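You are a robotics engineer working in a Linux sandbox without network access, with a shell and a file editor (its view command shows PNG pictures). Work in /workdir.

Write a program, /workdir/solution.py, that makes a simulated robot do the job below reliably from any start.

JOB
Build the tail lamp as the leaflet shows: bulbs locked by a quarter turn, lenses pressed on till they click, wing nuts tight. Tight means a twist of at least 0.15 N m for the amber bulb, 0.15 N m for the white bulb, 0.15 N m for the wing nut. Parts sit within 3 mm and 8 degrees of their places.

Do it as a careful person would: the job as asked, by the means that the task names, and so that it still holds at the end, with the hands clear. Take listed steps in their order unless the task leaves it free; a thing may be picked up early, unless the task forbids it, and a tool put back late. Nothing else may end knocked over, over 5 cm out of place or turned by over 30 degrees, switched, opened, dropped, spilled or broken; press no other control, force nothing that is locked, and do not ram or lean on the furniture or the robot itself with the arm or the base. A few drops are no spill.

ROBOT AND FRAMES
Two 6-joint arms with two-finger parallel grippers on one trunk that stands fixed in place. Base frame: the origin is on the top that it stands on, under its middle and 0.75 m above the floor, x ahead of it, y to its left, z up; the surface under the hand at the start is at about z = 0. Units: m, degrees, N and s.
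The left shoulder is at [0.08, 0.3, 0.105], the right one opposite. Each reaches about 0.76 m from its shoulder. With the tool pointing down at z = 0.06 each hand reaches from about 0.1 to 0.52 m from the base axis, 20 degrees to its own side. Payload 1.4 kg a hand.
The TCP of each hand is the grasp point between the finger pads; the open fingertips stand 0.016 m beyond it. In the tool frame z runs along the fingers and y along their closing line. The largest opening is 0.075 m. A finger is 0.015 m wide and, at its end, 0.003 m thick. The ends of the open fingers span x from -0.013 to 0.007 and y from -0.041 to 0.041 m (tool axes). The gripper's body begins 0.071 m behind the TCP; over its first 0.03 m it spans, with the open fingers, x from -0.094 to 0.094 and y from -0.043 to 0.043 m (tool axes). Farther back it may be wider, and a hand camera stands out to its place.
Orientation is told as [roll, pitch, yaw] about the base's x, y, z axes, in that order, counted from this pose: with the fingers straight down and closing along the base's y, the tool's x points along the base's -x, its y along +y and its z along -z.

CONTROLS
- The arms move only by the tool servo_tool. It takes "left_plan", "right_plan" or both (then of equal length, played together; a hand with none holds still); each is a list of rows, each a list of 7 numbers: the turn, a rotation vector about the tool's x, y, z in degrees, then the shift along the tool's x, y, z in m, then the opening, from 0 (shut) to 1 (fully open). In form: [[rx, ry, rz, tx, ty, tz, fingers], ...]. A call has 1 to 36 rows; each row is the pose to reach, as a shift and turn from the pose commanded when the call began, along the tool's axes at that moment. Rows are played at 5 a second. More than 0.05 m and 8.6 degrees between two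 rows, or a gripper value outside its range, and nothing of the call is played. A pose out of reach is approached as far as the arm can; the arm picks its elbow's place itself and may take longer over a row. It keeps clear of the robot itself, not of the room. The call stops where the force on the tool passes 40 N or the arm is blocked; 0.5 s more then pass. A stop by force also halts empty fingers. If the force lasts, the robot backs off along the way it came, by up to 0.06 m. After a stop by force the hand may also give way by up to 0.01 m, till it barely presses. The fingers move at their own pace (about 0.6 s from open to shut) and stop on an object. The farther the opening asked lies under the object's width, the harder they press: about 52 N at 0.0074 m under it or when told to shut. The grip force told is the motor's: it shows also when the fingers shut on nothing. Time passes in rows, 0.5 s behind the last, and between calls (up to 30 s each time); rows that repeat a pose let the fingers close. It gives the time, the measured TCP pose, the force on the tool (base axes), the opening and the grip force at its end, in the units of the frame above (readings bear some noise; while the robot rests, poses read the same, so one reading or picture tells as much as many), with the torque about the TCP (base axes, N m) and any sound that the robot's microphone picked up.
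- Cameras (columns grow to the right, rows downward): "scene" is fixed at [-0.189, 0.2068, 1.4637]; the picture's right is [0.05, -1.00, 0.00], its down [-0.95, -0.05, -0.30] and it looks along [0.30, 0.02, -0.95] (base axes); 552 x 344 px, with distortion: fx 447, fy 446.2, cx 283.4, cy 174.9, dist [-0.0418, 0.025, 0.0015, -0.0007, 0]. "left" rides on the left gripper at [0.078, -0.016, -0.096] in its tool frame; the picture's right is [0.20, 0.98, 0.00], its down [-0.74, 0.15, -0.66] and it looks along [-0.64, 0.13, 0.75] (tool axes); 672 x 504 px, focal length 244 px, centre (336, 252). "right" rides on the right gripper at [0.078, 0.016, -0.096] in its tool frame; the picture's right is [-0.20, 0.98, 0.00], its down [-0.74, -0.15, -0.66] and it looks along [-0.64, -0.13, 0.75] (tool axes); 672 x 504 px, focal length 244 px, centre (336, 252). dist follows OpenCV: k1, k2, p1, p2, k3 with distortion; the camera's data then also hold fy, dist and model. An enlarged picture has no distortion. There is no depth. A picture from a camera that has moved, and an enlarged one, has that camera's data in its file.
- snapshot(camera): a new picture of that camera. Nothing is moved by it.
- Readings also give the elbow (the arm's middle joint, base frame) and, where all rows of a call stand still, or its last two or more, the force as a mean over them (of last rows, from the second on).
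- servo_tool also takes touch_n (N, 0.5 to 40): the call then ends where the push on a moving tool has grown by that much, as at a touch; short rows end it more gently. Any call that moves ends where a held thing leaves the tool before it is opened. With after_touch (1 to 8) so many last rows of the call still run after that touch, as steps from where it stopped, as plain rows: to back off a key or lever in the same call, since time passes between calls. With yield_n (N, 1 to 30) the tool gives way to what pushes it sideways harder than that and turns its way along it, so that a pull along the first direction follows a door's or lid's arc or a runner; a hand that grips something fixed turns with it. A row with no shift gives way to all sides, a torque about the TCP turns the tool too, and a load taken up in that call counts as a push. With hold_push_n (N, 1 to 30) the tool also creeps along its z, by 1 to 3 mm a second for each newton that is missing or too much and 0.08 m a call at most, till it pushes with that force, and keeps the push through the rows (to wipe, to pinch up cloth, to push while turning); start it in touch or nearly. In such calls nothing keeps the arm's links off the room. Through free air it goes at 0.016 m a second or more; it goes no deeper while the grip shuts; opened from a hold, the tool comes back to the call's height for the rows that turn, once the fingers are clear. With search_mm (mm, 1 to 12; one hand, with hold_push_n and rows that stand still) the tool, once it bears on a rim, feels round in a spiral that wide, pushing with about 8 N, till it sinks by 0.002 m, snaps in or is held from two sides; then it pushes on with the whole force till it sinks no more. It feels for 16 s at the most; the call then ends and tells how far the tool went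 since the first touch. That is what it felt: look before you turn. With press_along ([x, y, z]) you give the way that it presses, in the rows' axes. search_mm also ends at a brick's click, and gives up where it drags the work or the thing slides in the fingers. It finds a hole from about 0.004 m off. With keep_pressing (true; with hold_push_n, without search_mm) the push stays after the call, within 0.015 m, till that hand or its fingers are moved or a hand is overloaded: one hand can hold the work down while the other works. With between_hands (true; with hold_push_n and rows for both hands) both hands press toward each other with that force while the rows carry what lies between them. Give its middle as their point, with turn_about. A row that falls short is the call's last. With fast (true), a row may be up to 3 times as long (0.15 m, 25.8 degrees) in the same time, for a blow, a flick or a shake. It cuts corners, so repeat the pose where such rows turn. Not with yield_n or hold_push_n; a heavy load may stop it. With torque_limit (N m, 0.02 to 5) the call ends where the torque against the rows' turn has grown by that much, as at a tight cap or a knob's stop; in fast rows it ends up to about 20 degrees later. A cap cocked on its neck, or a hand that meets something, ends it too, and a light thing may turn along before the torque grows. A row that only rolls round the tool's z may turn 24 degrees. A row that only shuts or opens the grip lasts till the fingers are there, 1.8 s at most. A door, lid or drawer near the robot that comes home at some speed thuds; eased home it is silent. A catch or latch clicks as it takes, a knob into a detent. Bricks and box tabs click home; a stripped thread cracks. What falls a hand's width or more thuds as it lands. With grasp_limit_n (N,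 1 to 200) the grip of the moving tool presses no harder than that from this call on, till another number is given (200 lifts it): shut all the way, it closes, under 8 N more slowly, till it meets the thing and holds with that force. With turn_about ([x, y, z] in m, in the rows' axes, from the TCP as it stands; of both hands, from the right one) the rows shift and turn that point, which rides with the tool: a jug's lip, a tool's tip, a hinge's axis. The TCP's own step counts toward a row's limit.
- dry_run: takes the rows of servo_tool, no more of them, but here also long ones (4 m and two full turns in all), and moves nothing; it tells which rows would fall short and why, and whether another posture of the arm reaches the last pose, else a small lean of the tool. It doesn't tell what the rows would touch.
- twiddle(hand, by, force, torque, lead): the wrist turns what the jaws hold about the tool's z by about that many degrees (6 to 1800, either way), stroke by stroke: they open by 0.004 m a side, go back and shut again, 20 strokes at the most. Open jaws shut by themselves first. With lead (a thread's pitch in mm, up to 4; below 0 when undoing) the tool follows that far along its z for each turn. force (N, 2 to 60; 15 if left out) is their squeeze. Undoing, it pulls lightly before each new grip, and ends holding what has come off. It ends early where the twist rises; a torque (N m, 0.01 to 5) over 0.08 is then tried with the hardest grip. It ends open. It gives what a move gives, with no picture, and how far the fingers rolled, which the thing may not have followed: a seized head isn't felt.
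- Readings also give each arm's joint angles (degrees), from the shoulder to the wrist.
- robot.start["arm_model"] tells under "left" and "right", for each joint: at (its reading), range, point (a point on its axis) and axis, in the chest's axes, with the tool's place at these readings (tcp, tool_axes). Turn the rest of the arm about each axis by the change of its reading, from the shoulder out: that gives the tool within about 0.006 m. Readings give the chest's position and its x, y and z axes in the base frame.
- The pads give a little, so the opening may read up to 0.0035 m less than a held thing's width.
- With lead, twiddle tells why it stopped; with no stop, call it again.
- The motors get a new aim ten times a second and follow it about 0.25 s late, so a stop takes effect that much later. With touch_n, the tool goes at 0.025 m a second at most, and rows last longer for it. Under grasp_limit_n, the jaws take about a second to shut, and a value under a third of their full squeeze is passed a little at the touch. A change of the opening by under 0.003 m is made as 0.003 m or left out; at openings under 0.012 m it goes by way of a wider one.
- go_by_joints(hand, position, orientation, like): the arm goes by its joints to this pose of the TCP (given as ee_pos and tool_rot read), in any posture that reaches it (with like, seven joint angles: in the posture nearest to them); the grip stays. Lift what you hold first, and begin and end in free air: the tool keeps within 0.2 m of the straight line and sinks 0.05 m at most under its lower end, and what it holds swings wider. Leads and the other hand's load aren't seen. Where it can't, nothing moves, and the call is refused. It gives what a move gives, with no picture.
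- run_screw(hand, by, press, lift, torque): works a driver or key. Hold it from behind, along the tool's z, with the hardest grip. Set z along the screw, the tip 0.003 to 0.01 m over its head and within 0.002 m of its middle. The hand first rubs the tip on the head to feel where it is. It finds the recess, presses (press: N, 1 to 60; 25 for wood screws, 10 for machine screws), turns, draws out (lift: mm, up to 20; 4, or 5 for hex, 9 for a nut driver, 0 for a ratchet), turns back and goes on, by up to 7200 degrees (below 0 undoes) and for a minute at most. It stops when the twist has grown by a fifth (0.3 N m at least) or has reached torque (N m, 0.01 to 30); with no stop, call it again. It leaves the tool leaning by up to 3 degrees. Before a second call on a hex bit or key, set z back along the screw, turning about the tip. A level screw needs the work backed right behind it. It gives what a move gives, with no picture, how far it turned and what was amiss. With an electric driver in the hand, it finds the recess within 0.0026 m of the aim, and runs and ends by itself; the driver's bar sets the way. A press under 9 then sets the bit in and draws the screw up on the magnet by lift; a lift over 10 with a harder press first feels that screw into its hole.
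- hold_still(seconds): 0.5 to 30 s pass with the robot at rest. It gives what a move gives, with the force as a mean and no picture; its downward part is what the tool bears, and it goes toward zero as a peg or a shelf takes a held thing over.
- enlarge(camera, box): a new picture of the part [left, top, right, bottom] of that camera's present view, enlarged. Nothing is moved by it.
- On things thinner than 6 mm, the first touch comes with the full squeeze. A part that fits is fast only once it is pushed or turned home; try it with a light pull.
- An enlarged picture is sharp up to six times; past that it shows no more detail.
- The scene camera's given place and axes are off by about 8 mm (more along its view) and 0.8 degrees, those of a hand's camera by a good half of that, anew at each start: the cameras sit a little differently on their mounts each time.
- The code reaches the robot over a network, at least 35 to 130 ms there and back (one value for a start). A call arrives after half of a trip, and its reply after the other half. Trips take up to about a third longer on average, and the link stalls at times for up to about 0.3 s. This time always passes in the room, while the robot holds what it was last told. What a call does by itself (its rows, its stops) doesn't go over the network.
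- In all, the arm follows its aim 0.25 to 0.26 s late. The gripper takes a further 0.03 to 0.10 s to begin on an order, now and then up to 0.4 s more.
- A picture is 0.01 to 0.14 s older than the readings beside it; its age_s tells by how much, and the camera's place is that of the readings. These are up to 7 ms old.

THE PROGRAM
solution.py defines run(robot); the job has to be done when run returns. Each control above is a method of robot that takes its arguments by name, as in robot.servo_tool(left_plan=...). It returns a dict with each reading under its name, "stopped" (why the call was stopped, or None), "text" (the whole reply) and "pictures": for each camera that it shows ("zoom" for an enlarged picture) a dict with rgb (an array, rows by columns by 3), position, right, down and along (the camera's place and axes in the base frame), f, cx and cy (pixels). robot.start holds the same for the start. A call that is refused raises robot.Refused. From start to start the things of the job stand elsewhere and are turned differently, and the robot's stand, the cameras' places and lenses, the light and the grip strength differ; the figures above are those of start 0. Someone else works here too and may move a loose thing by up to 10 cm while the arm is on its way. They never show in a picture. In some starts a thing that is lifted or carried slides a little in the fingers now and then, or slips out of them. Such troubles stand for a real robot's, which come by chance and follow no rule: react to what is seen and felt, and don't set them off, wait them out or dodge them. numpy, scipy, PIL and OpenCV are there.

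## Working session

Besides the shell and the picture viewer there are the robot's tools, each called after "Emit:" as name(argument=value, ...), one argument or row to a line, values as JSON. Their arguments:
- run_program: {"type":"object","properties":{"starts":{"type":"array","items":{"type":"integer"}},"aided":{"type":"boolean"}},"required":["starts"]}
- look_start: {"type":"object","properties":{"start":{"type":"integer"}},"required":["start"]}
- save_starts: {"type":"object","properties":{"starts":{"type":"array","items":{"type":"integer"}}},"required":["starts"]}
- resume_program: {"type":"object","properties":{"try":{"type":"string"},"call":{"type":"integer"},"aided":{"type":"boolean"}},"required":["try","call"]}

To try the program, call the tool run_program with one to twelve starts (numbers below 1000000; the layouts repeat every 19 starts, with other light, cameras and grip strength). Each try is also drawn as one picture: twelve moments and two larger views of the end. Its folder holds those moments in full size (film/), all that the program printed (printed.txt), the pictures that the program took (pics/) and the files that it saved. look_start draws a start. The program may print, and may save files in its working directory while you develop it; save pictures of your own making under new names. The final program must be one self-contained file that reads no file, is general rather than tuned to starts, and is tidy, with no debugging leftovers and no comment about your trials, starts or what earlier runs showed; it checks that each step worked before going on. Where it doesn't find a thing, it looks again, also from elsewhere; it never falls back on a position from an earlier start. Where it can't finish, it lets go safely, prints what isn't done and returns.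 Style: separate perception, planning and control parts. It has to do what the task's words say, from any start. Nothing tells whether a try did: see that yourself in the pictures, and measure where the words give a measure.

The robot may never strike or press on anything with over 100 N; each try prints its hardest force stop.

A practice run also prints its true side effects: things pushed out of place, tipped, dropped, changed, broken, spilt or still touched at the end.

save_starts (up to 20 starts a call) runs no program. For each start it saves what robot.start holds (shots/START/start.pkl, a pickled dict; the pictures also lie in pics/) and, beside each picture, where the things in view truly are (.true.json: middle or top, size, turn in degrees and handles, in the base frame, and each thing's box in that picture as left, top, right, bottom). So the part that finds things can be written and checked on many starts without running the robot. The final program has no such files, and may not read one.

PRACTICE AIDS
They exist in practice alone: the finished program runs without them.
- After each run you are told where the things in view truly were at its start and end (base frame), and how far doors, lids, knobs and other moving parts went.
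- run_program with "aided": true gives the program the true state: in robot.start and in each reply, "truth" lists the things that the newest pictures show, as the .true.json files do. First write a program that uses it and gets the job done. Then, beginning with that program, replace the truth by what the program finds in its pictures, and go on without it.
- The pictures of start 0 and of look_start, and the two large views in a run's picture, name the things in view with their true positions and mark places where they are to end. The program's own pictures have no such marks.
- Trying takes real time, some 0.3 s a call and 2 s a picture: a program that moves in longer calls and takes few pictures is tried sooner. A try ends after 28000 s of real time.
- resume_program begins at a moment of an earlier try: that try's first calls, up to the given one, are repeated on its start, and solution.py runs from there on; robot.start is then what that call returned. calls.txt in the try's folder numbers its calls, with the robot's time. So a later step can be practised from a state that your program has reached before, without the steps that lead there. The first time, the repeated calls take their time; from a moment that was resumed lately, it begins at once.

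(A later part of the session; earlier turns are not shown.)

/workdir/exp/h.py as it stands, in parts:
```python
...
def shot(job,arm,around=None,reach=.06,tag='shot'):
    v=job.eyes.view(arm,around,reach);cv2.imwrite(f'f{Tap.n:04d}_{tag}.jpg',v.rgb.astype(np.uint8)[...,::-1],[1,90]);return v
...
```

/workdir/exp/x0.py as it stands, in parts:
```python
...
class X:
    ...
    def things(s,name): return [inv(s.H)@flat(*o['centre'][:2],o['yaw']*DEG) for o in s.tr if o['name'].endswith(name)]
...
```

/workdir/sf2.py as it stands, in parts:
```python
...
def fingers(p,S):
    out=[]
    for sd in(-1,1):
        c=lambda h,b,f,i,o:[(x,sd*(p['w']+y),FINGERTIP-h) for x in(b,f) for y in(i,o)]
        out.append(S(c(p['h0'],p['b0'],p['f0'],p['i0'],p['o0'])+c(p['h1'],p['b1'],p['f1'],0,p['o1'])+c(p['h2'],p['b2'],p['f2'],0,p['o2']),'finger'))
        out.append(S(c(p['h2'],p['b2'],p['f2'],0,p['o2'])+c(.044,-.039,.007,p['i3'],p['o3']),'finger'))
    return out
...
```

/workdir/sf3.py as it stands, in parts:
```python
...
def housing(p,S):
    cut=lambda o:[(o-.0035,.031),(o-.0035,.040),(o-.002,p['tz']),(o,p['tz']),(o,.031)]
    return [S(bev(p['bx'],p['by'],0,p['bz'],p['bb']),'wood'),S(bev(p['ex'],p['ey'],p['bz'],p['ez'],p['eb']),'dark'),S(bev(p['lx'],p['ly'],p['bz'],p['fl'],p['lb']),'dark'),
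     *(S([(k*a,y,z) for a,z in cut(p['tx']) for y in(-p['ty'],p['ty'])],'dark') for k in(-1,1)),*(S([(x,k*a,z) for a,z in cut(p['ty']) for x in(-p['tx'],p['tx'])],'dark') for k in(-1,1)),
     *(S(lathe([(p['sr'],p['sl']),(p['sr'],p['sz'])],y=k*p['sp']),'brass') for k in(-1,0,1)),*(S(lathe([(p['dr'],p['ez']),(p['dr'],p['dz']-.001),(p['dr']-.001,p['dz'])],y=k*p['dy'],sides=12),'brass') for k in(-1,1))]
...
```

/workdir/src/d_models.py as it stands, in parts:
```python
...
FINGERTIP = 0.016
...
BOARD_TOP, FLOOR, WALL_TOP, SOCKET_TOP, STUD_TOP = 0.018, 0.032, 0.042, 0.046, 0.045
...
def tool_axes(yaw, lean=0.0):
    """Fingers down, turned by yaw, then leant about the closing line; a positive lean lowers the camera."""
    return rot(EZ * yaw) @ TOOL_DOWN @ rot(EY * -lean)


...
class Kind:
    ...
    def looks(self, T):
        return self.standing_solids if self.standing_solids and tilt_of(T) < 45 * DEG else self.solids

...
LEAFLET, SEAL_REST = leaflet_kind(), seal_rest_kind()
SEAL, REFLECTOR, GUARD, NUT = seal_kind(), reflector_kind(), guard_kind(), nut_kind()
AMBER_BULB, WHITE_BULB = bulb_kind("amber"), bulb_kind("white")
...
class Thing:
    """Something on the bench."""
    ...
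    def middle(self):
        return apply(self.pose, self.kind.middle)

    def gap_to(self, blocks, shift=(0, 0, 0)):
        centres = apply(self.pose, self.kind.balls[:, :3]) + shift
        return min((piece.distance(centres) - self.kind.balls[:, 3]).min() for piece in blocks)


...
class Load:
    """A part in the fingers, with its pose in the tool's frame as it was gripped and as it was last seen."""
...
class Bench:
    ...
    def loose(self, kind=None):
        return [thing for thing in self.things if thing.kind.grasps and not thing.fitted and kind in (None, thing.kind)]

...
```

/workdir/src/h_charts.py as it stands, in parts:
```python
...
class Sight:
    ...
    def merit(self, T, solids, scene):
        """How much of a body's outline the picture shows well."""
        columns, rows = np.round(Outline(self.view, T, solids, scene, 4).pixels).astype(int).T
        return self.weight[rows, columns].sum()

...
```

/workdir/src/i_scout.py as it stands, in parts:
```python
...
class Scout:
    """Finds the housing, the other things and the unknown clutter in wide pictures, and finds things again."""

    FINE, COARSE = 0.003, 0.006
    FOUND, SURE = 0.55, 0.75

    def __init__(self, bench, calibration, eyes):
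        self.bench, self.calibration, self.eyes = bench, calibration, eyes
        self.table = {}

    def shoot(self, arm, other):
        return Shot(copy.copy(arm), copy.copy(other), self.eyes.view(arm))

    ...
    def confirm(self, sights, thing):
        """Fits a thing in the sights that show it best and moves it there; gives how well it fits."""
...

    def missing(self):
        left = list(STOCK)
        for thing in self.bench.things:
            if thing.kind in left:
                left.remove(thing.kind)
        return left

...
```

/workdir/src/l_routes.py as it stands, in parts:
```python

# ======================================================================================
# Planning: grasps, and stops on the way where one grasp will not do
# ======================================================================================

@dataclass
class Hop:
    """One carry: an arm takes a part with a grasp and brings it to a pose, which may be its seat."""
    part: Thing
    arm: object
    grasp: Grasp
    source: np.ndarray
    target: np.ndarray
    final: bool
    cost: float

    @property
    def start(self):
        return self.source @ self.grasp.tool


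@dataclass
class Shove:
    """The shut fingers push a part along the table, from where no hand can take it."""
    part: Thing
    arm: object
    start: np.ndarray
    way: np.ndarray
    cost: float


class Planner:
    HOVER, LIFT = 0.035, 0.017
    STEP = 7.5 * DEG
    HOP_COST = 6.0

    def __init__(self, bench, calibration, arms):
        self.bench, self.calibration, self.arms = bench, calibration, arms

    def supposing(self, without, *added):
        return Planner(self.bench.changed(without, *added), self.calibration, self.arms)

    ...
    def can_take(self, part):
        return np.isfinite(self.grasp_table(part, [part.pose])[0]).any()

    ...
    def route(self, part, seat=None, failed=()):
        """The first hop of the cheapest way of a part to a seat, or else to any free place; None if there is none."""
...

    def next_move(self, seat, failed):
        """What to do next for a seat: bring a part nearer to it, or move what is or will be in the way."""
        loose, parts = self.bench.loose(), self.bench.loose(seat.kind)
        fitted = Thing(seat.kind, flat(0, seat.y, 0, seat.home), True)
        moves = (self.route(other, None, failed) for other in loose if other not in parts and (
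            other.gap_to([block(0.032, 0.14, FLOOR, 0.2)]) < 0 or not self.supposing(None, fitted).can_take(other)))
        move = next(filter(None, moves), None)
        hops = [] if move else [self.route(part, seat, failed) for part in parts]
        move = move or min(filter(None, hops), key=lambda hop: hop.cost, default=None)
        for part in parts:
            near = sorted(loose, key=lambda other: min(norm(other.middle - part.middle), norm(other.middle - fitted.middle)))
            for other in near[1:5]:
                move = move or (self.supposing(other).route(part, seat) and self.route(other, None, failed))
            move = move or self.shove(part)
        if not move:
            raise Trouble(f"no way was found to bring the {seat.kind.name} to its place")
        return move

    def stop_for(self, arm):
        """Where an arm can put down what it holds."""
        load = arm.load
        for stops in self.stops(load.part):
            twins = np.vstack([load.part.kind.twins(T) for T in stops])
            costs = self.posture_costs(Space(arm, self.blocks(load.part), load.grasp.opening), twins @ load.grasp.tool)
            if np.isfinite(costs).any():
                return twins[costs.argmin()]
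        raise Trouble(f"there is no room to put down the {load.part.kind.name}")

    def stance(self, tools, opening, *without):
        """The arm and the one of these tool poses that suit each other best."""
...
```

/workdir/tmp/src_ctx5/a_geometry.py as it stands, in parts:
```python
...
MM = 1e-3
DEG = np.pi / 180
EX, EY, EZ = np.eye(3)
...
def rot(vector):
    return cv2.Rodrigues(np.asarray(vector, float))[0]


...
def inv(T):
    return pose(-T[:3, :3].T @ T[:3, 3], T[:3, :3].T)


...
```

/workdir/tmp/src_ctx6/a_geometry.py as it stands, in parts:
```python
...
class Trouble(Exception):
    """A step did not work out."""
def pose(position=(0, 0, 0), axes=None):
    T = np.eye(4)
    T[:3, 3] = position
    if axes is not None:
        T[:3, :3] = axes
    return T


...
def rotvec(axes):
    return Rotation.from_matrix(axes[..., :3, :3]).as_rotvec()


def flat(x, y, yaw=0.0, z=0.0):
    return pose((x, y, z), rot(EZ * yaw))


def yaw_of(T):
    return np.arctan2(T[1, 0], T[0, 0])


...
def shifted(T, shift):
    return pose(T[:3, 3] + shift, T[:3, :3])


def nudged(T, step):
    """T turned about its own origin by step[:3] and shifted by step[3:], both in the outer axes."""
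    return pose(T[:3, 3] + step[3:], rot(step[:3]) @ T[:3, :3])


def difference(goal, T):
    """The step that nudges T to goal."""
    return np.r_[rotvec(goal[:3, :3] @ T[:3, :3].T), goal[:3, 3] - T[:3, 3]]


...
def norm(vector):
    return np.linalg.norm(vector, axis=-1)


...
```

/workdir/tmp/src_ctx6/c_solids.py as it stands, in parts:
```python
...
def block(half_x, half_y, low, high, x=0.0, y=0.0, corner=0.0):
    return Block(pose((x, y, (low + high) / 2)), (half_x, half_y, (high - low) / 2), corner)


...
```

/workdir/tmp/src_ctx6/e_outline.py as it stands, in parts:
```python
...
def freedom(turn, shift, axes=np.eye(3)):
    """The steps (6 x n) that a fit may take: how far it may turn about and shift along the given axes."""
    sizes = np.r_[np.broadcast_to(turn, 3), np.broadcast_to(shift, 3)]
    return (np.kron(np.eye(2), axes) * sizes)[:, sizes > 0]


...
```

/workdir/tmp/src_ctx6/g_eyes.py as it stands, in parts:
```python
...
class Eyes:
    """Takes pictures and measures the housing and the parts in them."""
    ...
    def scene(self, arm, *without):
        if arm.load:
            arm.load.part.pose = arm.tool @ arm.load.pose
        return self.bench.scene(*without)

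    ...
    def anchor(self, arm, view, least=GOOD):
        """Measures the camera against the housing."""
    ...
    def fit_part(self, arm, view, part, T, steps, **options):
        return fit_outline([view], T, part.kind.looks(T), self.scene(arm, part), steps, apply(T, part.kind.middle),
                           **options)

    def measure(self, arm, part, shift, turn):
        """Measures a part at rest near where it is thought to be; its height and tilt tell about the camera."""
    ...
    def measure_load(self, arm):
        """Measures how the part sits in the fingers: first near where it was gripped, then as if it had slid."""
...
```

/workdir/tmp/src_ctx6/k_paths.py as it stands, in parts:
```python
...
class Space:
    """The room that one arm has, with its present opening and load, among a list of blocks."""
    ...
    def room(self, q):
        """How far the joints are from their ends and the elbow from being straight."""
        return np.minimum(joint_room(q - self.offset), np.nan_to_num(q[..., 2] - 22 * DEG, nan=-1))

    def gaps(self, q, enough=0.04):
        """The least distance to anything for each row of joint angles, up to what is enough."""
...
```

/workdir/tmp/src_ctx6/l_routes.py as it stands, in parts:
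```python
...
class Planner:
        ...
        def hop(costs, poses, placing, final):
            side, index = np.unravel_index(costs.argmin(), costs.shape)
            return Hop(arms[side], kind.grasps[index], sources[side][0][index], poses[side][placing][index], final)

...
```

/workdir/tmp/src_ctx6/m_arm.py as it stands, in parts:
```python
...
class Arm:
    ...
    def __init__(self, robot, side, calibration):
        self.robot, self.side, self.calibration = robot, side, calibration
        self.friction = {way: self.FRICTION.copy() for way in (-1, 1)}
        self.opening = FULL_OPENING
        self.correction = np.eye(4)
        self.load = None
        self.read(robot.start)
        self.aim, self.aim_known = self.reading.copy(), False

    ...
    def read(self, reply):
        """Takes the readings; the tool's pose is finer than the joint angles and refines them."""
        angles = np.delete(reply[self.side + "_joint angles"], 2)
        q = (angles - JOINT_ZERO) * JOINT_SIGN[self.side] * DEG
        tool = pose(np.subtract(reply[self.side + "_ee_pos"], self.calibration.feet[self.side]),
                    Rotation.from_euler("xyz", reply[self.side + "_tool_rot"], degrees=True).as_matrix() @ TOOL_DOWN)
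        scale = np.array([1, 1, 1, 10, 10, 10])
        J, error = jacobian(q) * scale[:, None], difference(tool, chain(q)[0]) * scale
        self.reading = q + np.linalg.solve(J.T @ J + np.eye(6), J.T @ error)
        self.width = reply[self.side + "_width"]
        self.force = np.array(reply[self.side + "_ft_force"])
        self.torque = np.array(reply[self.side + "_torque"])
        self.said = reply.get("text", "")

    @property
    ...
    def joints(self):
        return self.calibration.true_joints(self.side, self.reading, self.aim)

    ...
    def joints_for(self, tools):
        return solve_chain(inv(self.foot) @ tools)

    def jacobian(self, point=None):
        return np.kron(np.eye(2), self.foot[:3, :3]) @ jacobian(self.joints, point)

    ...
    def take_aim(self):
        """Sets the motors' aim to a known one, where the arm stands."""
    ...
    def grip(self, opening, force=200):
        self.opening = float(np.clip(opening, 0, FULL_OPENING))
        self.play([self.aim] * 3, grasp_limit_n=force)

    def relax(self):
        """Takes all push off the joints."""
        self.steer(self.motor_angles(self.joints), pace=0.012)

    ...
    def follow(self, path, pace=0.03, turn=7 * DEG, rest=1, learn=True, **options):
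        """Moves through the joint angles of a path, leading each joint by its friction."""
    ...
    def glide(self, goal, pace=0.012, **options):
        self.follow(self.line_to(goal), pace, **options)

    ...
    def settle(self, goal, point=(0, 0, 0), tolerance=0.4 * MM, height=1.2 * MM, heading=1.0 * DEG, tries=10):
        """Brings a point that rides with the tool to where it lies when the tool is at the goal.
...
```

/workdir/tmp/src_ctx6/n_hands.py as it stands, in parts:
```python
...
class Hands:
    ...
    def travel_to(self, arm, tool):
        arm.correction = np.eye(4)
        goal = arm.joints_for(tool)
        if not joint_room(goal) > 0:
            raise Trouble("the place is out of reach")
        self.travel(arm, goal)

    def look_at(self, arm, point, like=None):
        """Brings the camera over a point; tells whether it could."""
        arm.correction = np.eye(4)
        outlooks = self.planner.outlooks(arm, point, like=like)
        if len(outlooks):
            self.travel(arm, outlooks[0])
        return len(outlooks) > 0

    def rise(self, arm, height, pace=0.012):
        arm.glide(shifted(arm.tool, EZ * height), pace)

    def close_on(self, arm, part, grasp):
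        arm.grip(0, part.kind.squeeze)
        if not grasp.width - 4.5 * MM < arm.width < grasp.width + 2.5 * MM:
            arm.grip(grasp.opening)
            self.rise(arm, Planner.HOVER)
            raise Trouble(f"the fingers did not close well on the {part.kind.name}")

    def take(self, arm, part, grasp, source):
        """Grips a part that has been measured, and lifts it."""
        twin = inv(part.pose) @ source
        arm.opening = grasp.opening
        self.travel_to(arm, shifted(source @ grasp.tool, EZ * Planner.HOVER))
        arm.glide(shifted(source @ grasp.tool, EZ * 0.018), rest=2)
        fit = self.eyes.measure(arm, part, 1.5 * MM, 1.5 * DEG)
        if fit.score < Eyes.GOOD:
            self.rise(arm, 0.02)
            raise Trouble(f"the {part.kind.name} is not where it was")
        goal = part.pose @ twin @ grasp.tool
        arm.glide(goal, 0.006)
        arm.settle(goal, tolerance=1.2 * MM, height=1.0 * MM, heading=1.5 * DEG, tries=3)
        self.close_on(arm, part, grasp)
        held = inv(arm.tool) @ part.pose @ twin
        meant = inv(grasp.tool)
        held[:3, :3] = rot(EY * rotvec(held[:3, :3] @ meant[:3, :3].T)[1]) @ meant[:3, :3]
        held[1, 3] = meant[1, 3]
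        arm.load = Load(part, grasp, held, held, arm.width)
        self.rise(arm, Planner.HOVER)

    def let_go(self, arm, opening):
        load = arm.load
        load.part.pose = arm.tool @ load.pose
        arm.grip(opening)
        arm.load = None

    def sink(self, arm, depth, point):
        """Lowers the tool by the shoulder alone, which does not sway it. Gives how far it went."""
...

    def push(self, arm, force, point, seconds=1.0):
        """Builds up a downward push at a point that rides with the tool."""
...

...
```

```bash
cd /workdir && python3 - <<'E'
p='src/l_routes.py';s=open(p).read()
old=s[s.index('    def next_move(self'):s.index('    def stop_for')]
new='''    def hindrances(self, seat, parts):
        """Loose things that lie over the housing, or that no hand could take once the seat is filled."""
        later = self.supposing(None, Thing(seat.kind, flat(0, seat.y, 0, seat.home), True))
        return [other for other in self.bench.loose() if other not in parts
                and (other.gap_to([block(0.032, 0.14, FLOOR, 0.2)]) < 0 or not later.can_take(other))]

    def moves(self, seat, done, failed):
        """What might be done next for a seat, the best first; None for what cannot be done."""
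        parts, moved = self.bench.loose(seat.kind), [move.part for move in done]
        for other in self.hindrances(seat, parts):
            if other not in moved:
                yield self.route(other, None, failed)
        yield min(filter(None, (self.route(part, seat, failed) for part in parts)), key=lambda hop: hop.cost, default=None)
        for part, other in itertools.product(parts, self.bench.loose()):
            near = min(norm(other.middle - part.middle), norm(other.middle - EY * seat.y)) < other.kind.reach + 0.11
            if near and other is not part and other not in moved and self.supposing(other).route(part, seat):
                yield self.route(other, None, failed)
        for part in parts:
            yield self.shove(part)

    def next_move(self, seat, done, failed):
        for move in filter(None, self.moves(seat, done, failed)):
            return move
        raise Trouble(f"no way was found to bring the {seat.kind.name} to its place")

'''
s=s.replace(old,new)
open(p,'w').write(s)

p='src/m_arm.py';s=open(p).read()
s=s.replace('''        self.said = reply.get("text", "")
''','''        self.snaps += "snap" in reply.get("text", "").partition("heard")[2]
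''').replace('''        self.load = None
        self.read(robot.start)''','''        self.load, self.snaps = None, 0
        self.read(robot.start)''')
open(p,'w').write(s)

p='src/i_scout.py';s=open(p).read()
s=s.replace('''    def missing(self):''','''    def review(self, shot, point):
        """Measures the things round a point anew; takes those off the bench that are gone, and gives them."""
        self.eyes.anchor(shot.arm, shot.view, self.SURE)
        sight, gone = self.sight(shot), []
        for thing in self.bench.things[1:]:
            near = not thing.fitted and thing.kind is not LEAFLET and norm(thing.middle - point) < 0.22
            if near and sight.merit(thing.pose, thing.kind.looks(thing.pose), self.bench.scene(thing)) > 6:
                if self.confirm([sight], thing) < self.GONE and thing.kind.grasps:
                    gone.append(thing)
        self.bench.things = [thing for thing in self.bench.things if thing not in gone]
        return gone

    def missing(self):''').replace("FOUND, SURE = 0.55, 0.75","GONE, FOUND, SURE = 0.35, 0.55, 0.75")
open(p,'w').write(s)

p='src/g_eyes.py';s=open(p).read()
s+='''
    def inspect(self, arm, part):
        """How far a part in the housing is from where it is thought to be, as a step; None if it is not seen there."""
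        self.anchor(arm, self.view(arm, np.array((0, 0.6 * part.middle[1], FLOOR)), 0.13))
        view = self.view(arm, part.middle, max(0.04, 1.2 * part.kind.reach))
        turn = 1.5 * MM / part.kind.reach
        fit = self.fit_part(arm, view, part, part.pose, freedom((turn, turn, turn * bool(part.kind.folds)), 1.5 * MM))
        return difference(fit.pose, part.pose) if fit.score > self.GOOD else None
'''
open(p,'w').write(s)

p='src/n_hands.py';s=open(p).read()
s=s.replace('''    def look_at(self, arm, point, like=None):
        """Brings the camera over a point; tells whether it could."""
        arm.correction = np.eye(4)
        outlooks = self.planner.outlooks(arm, point, like=like)
''','''    def look_at(self, arm, point, **options):
        """Brings the camera over a point; tells whether it could."""
        arm.correction = np.eye(4)
        outlooks = self.planner.outlooks(arm, point, **options)
''')
old=s[s.index('    def take(self'):s.index('    def let_go')]
new='''    def come_down(self, arm, part, tool, opening):
        """Brings the fingers to a pose beside a part, measuring the part once more on the way."""
        beside, arm.opening = inv(part.pose) @ tool, opening
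        self.travel_to(arm, shifted(tool, EZ * Planner.HOVER))
        arm.glide(shifted(tool, EZ * 0.018), rest=2)
        if self.eyes.measure(arm, part, 1.5 * MM, 1.5 * DEG).score < Eyes.GOOD:
            raise Trouble(f"the {part.kind.name} is not where it was")
        arm.glide(part.pose @ beside, 0.006)
        arm.settle(part.pose @ beside, tolerance=1.2 * MM, height=1.0 * MM, heading=1.5 * DEG, tries=3)

    def take(self, hop):
        """Grips a part and lifts it."""
        arm, part, grasp = hop.arm, hop.part, hop.grasp
        twin = inv(part.pose) @ hop.source
        self.come_down(arm, part, hop.start, grasp.opening)
        self.close_on(arm, part, grasp)
        held, meant = inv(arm.tool) @ part.pose @ twin, inv(grasp.tool)
        held[:3, :3] = rot(EY * rotvec(held[:3, :3] @ meant[:3, :3].T)[1]) @ meant[:3, :3]
        held[1, 3] = meant[1, 3]
        arm.load = Load(part, grasp, held, held, arm.width)
        self.rise(arm, Planner.HOVER)

    def shove(self, shove):
        arm, part = shove.arm, shove.part
        self.come_down(arm, part, shove.start, 0.0)
        arm.glide(shifted(arm.tool, shove.way), 0.006, learn=False)
        part.pose = shifted(part.pose, 0.8 * shove.way)
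        arm.glide(shifted(arm.tool, 0.15 * -shove.way), 0.006)
        self.rise(arm, Planner.HOVER)

'''
s=s.replace(old,new)
s=s.replace('''            arm.grip(grasp.opening)
            self.rise(arm, Planner.HOVER)
            raise Trouble''','''            arm.grip(grasp.opening)
            raise Trouble''')
s+='''
    def back_off(self, arm):
        """After a step has failed: takes the push off, lifts the hand clear and gives the part that it has lost."""
        arm.take_aim()
        load, lost = arm.load, None
        if load:
            arm.grip(0, load.part.kind.squeeze)
            if abs(arm.width - load.width) > 3 * MM:
                self.let_go(arm, load.grasp.opening)
                lost = load.part
        arm.relax()
        for _ in range(4):
            space, above = self.planner.space(arm), arm.joints_for(shifted(arm.tool, EZ * 0.015))
            if space.gaps(arm.joints[None])[0] < Space.TRAVEL_GAP and space.room(above) > 0:
                self.rise(arm, 0.015)
        return lost
'''
open(p,'w').write(s)

open('src/o_fitter.py','w').write('''

# ======================================================================================
# Control: setting parts in, pressing them home and turning them tight
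# ======================================================================================

class Fitter:
    """Works at the housing. Every step is measured against the housing itself."""

    FLEX = 0.17 * MM
    PECKS = MM * np.array([(0, 0, 0), (0, 0, 0), (1.2, 0, 0), (-1.2, 0, 0), (0, 1.2, 0), (0, -1.2, 0)])
    PITCH = {NUT: 1 * MM, AMBER_BULB: 4 * MM, WHITE_BULB: 4 * MM}
    TWIST, TIGHT = 0.25, 0.33

    def __init__(self, planner, eyes, hands):
        self.planner, self.eyes, self.hands = planner, eyes, hands

    def sight(self, arm, y):
        self.eyes.anchor(arm, self.eyes.view(arm, np.array((0, 0.6 * y, FLOOR)), 0.13))
        if arm.load:
            self.eyes.measure_load(arm)

    @staticmethod
    def height(arm, force=0.0):
        """How high the load's underside is; under a push the arm bends and reads too low."""
        return (arm.tool @ arm.load.pose)[2, 3] + Fitter.FLEX * force

    def line_up(self, arm, seat, mouth):
        """Holds the load just over a pose, so that it gets there when the shoulder alone lowers it."""
        def over(height):
            slope = arm.jacobian(arm.load.pose[:3, 3])[:, 1]
            return nudged(mouth, slope / slope[5] * height) @ inv(arm.load.pose)

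        arm.glide(over(0.004), 0.008, rest=2)
        for _ in range(3):
            self.sight(arm, seat.y)
            before = arm.reading
            arm.settle(over(0.003), arm.load.pose[:3, 3], heading=seat.heading)
            if arm.reading is before:
                break

    def goes_in(self, arm, seat):
        point, inside = arm.load.pose[:3, 3], max(seat.mouth - 0.0035, (seat.mouth + seat.rest) / 2)
        self.hands.sink(arm, 0.007, point)
        for force in (3, 6, 10):
            self.hands.push(arm, force, point, 0.4)
            if self.height(arm, force) < inside:
                return True
        return False

    def set_in(self, arm, seat, yaw):
        """Brings the load down into its seat; where it catches, it is lifted, measured again and tried a little aside."""
        load = arm.load
        self.hands.travel_to(arm, flat(0, seat.y, yaw, seat.approach) @ inv(load.pose))
        self.sight(arm, seat.y)
        arm.glide(flat(0, seat.y, yaw, seat.approach - 0.002) @ inv(load.pose), 0.008)
        for peck in self.PECKS:
            self.line_up(arm, seat, shifted(flat(0, seat.y, yaw, seat.mouth), peck))
            if self.goes_in(arm, seat):
                if self.height(arm) > seat.rest + 0.002:
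                    arm.glide(shifted(arm.tool, EZ * (seat.rest + MM - self.height(arm))), 0.006, learn=False)
                return
            arm.relax()
            self.hands.rise(arm, 0.01)
        raise Trouble(f"the {seat.kind.name} would not go in")

    def leave(self, arm, seat):
        """Lets go of the load in its seat and lifts the hand off."""
        part = arm.load.part
        arm.relax()
        self.hands.let_go(arm, seat.release)
        part.pose = flat(0, seat.y, yaw_of(part.pose), seat.rest)
        self.hands.rise(arm, Planner.HOVER)

    def snaps_home(self, arm, point):
        before = arm.snaps
        for force in (8, 14, 20, 26, 32):
            self.hands.push(arm, force, point, 0.6)
            if arm.snaps > before:
                return True
        return False

    def touch_down(self, part, at, opening, yaws):
        """Brings the fingertips of whichever hand suits best just over a point of a part."""
        axes = [tool_axes(yaw * DEG, lean * DEG) for yaw in yaws for lean in (0, 10, 20, 30)]
        arm, tool = self.planner.stance([pose(at + EZ * 0.004 - R[:, 2] * FINGERTIP, R) for R in axes], opening)
        arm.opening = opening
        self.hands.travel_to(arm, shifted(tool, EZ * Planner.LIFT))
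        self.sight(arm, at[1])
        arm.glide(tool, 0.008)
        return arm

    def press_seal(self, part):
        """Presses the seal's two cross bars down with the open fingers."""
        arm = self.touch_down(part, EZ * (part.pose[2, 3] + 0.003), 0.059, (0, 180))
        for force in (5, 12, 20):
            self.hands.push(arm, force, EZ * FINGERTIP)
        arm.relax()
        self.hands.rise(arm, Planner.HOVER)
        return arm

    def press_lens(self, part):
        """Presses on a lens with the fingertips till it clicks."""
        arm = self.touch_down(part, part.pose[:3, 3] + EZ * 0.052, 0.02, range(0, 360, 30))
        snapped = self.snaps_home(arm, EZ * FINGERTIP)
        arm.relax()
        self.hands.rise(arm, 0.02)
        if not snapped:
            raise Trouble(f"the {part.kind.name} did not click")
        return arm

    def stroke(self, part, wanted):
        """Turns a part clockwise in one grip; gives the arm, and whether the part has become tight."""
        arm, tools = self.planner.stroke(part, wanted)
        grasp, pitch, before = part.kind.turning_grasps[0], self.PITCH[part.kind], part.pose
        arm.opening = grasp.opening
        self.hands.travel_to(arm, shifted(tools[0], EZ * Planner.LIFT))
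        self.eyes.anchor(arm, self.eyes.view(arm, part.pose[:3, 3], 0.08))
        if part.kind.folds and self.eyes.measure_heading(arm, part) and abs(yaw_of(part.pose @ inv(before))) > 12 * DEG:
            return arm, False
        arm.glide(tools[0], 0.008)
        arm.settle(tools[0], tolerance=1.5 * MM, heading=3 * DEG, tries=2)
        self.hands.close_on(arm, part, grasp, 30)
        start = arm.tool
        sunk = 1 * MM + pitch * np.arange(len(tools)) * Planner.STEP / (2 * np.pi)
        path = [shifted(tool, (start - tools[0])[:3, 3] - EZ * depth) for tool, depth in zip(tools, sunk)]
        try:
            arm.follow(arm.joints_for(np.array(path[1:])), learn=False, torque_limit=self.TWIST)
        except Interrupted:
            arm.take_aim()
        tight = self.resists(arm, part)
        turned = (yaw_of(start) - yaw_of(arm.tool) + 0.5) % (2 * np.pi) - 0.5 - 8 * DEG
        part.pose = part.pose @ flat(0, 0, -turned, -pitch * turned / (2 * np.pi))
        arm.relax()
        arm.grip(grasp.opening)
        self.hands.rise(arm, Planner.LIFT)
        return arm, tight

    def resists(self, arm, part):
        """Whether a gripped part stands against some degrees more with the twist of a tight one."""
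        axis, start = pose(part.pose[:3, 3]), arm.tool
        for degrees in (3, 6, 9, 12):
            if degrees > 6 and arm.torque[2] < self.TWIST or arm.planner_room() < 0:
                return False
            arm.glide(axis @ flat(0, 0, -degrees * DEG) @ inv(axis) @ start, learn=False, rest=2)
            if arm.torque[2] > self.TIGHT:
                return True
        return False
''')
E
grep -h "ST turned\|ST more\|<< servo\|DONE" runs/028*/out.txt | cut -c1-200 | head -30; grep -h "ST turn\|ST gripped" runs/02[12]*/out.txt | cut -c1-170 | head -24
```

```text
 983 1457.7   ST turned tcp [   0.38 -126.14   57.7 ] w 11.7 slack [ 0.59 -1.18  1.11 -1.    0.98  1.19] F [ 5.6 -0.6  1.4] T [-0.02 -0.13  0.08]
 984 1457.7 DONE -179.85914136263327
 996 1482.2    << servo_tool stopped in row 6 (right hand): the torque grew by the amount asked; the commanded pose is now the measured one stopped in row 6 (right hand): the torque grew by the amount
 996 1482.2   ST turned tcp [  -0.45 -125.07   57.07] w 12.9 slack [ 0.  0. -0. -0. -0. -0.] F [0.1 0.2 0.6] T [-0.27  0.03  0.35]
 997 1482.2 DONE -150.20785573290274
 998 1483.7   ST more tcp [  -0.84 -125.09   57.3 ] w 12.5 slack [ 0.01 -1.59  1.32  0.62 -0.1   3.64] F [5.9 2.4 0.5] T [-0.08  0.02  0.51]
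1000 1485.6   ST more tcp [  -0.97 -124.7    57.5 ] w 12.5 slack [-0.   -1.75  1.54  0.56 -0.24  4.68] F [6.8 2.3 1.8] T [-0.08 -0.06  0.71]
1002 1487.7   ST more tcp [  -1.06 -124.47   57.71] w 12.9 slack [-0.18 -1.36  1.17  1.07 -0.9   5.23] F [6.  2.8 0.3] T [-0.05 -0.04  0.82]
1004 1489.8   ST more tcp [  -1.19 -124.26   57.79] w 12.9 slack [-0.44 -1.34  1.17  1.09 -0.64  5.46] F [6.1 2.8 1.3] T [-0.15 -0.12  0.82]
1006 1492.1   ST more tcp [  -1.69 -123.68   57.91] w 12.9 slack [-0.86 -1.25  1.08  1.12  1.05  5.44] F [6.1 4.  0.5] T [-0.19 -0.1   0.89]
1008 1494.4   ST more tcp [  -1.61 -123.81   58.03] w 12.9 slack [-0.74 -1.28  1.28  0.97  1.09  6.02] F [5.8 2.3 1.6] T [-0.23 -0.25  0.93]
1011 1497.7   ST more tcp [  -1.38 -123.76   58.25] w 11.7 slack [-0.73 -1.5   1.41  0.91  0.88  6.46] F [6.3 3.6 0.4] T [-0.17 -0.23  1.  ]
1013 1500.0   ST more tcp [  -1.38 -123.79   58.34] w 12.1 slack [-0.73 -1.43  1.35  0.91  0.81  6.32] F [5.1 1.3 0.6] T [-0.24 -0.23  1.  ]
1015 1502.2   ST more tcp [  -1.16 -123.8    58.46] w 12.1 slack [-0.7  -1.37  1.31  0.99  0.8   6.46] F [5.1 2.2 1.6] T [-0.2  -0.2   1.08]
1017 1504.5   ST more tcp [  -0.69 -123.65   58.67] w 12.1 slack [ 0.12 -1.26  1.29  1.1   1.39  6.4 ] F [7.4 2.  2.8] T [-0.17 -0.04  1.02]
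1019 1506.6   ST more tcp [  -0.53 -124.35   58.83] w 12.1 slack [ 0.06 -1.07  1.25  1.32  1.65  6.01] F [7.2 1.8 1.1] T [-0.27 -0.07  0.96]
1021 1508.9   ST more tcp [  -1.12 -124.1    58.74] w 11.7 slack [ 0.01 -1.    1.39  1.36  1.79  4.92] F [4.2 1.4 1.3] T [-0.22 -0.18  0.78]
 327  457.1   ST gripped tcp [ 1.54 59.21 75.59] w 25.0 slack [-0.31 -0.02  0.31  0.28 -0.05 -0.19] F [0.3 2.1 1. ] T [-0.04 -0.04 -0.03]
 329  459.8   ST turn tcp [ 0.76 59.04 75.39] w 25.0 slack [-0.56 -1.36  1.23 -1.07 -0.7   0.93] F [4.  5.5 0.8] T [0.03 0.03 0.11]
 330  462.4   ST turn tcp [ 0.31 59.49 74.95] w 25.0 slack [-0.52 -1.39  1.26 -0.9  -0.66  0.91] F [5.  6.4 1.9] T [-0.01  0.13  0.1 ]
 331  465.0   ST turn tcp [-0.   60.21 74.63] w 25.0 slack [-0.46 -1.43  0.6   0.93 -0.78  1.48] F [5.8 7.3 3.3] T [-0.01  0.05  0.12]
 332  467.6   ST turn tcp [-0.15 60.78 74.21] w 25.0 slack [-0.49  0.99 -1.19  0.98 -0.48  1.86] F [-4.4 -4.6  0. ] T [0.07 0.06 0.23]
 333  470.7   ST turn tcp [-4.12 62.73 74.26] w 24.2 slack [-0.57  1.   -1.11  0.62 -1.16  2.14] F [-3.8 -4.3  0.1] T [ 0.07 -0.03  0.3 ]
 334  472.5   ST turn tcp [-3.69 63.02 74.02] w 24.6 slack [-0.74  0.82 -0.83  0.65 -0.87  3.39] F [-6.5 -8.3 -0.1] T [ 0.19 -0.04  0.53]
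 345  487.9   ST gripped tcp [ -0.94 -63.75  74.88] w 24.2 slack [-0.39 -0.3   0.27 -0.25  0.15  0.25] F [-0.1  0.6 -0.3] T [0.03 0.   0.06]
 347  490.4   ST turn tcp [ -0.79 -63.11  74.54] w 24.2 slack [-0.6  -1.29  1.18 -0.97  0.87  1.19] F [4.  4.3 1.3] T [ 0.06 -0.14  0.09]
 348  492.8   ST turn tcp [ -0.61 -62.68  74.56] w 24.2 slack [-0.46 -1.33  1.32 -1.    0.71  1.51] F [4.4 4.  2.8] T [-0.01 -0.11  0.07]
 349  495.2   ST turn tcp [ -0.21 -62.33  74.09] w 24.2 slack [-0.35 -1.45  1.44 -1.07  0.49  1.55] F [5.6 3.4 3.4] T [ 0.08 -0.11  0.13]
 350  497.6   ST turn tcp [  0.23 -62.1   73.85] w 24.2 slack [-0.3  -1.3   1.27 -0.8   0.42  2.2 ] F [4.6 3.4 2.8] T [ 0.09 -0.05  0.22]
 351  500.2   ST turn tcp [ -0.98 -59.46  73.69] w 25.0 slack [ 0.28 -1.05  1.   -0.34  0.55  3.14] F [6.2 2.7 3.4] T [-0.06 -0.07  0.45]
 363  521.1   ST gripped tcp [-3.32  0.15 73.96] w 24.6 slack [-0.25 -0.21  0.04  0.24 -0.14  0.23] F [ 3.6 -3.7  1.6] T [ 0.06  0.06 -0.03]
 365  523.8   ST turn tcp [-2.73  1.67 73.53] w 24.6 slack [-0.64 -1.14  0.9  -1.14 -0.49  1.21] F [ 4.2 -4.5  1.2] T [0.11 0.03 0.08]
 366  526.4   ST turn tcp [-1.8   2.92 73.54] w 24.6 slack [-0.71 -1.1   0.93 -1.16 -0.4   1.13] F [ 5.8 -5.1  1.5] T [0.13 0.   0.08]
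 367  529.0   ST turn tcp [-0.73  3.47 72.99] w 24.6 slack [-0.69 -0.98  0.76  0.78 -0.51  1.64] F [ 4.2 -3.4  1.7] T [-0.01  0.11  0.11]
 368  532.0   ST turn tcp [ 0.46  3.54 72.36] w 24.6 slack [-0.83  1.54 -1.4   1.   -0.16  2.16] F [-5.4  4.4  0.3] T [ 0.07 -0.12  0.29]
 369  535.1   ST turn tcp [-0.45 -0.54 72.26] w 24.2 slack [-0.55  1.4  -1.09  1.14  0.64  2.52] F [-7.8  6.9 -0.6] T [-0.06 -0.05  0.4 ]
 370  536.9   ST turn tcp [ 0.27  0.51 72.42] w 24.6 slack [-0.59  1.4  -1.03  1.27  1.82  4.48] F [-6.   5.7  0.1] T [-0.09 -0.01  0.69]
```

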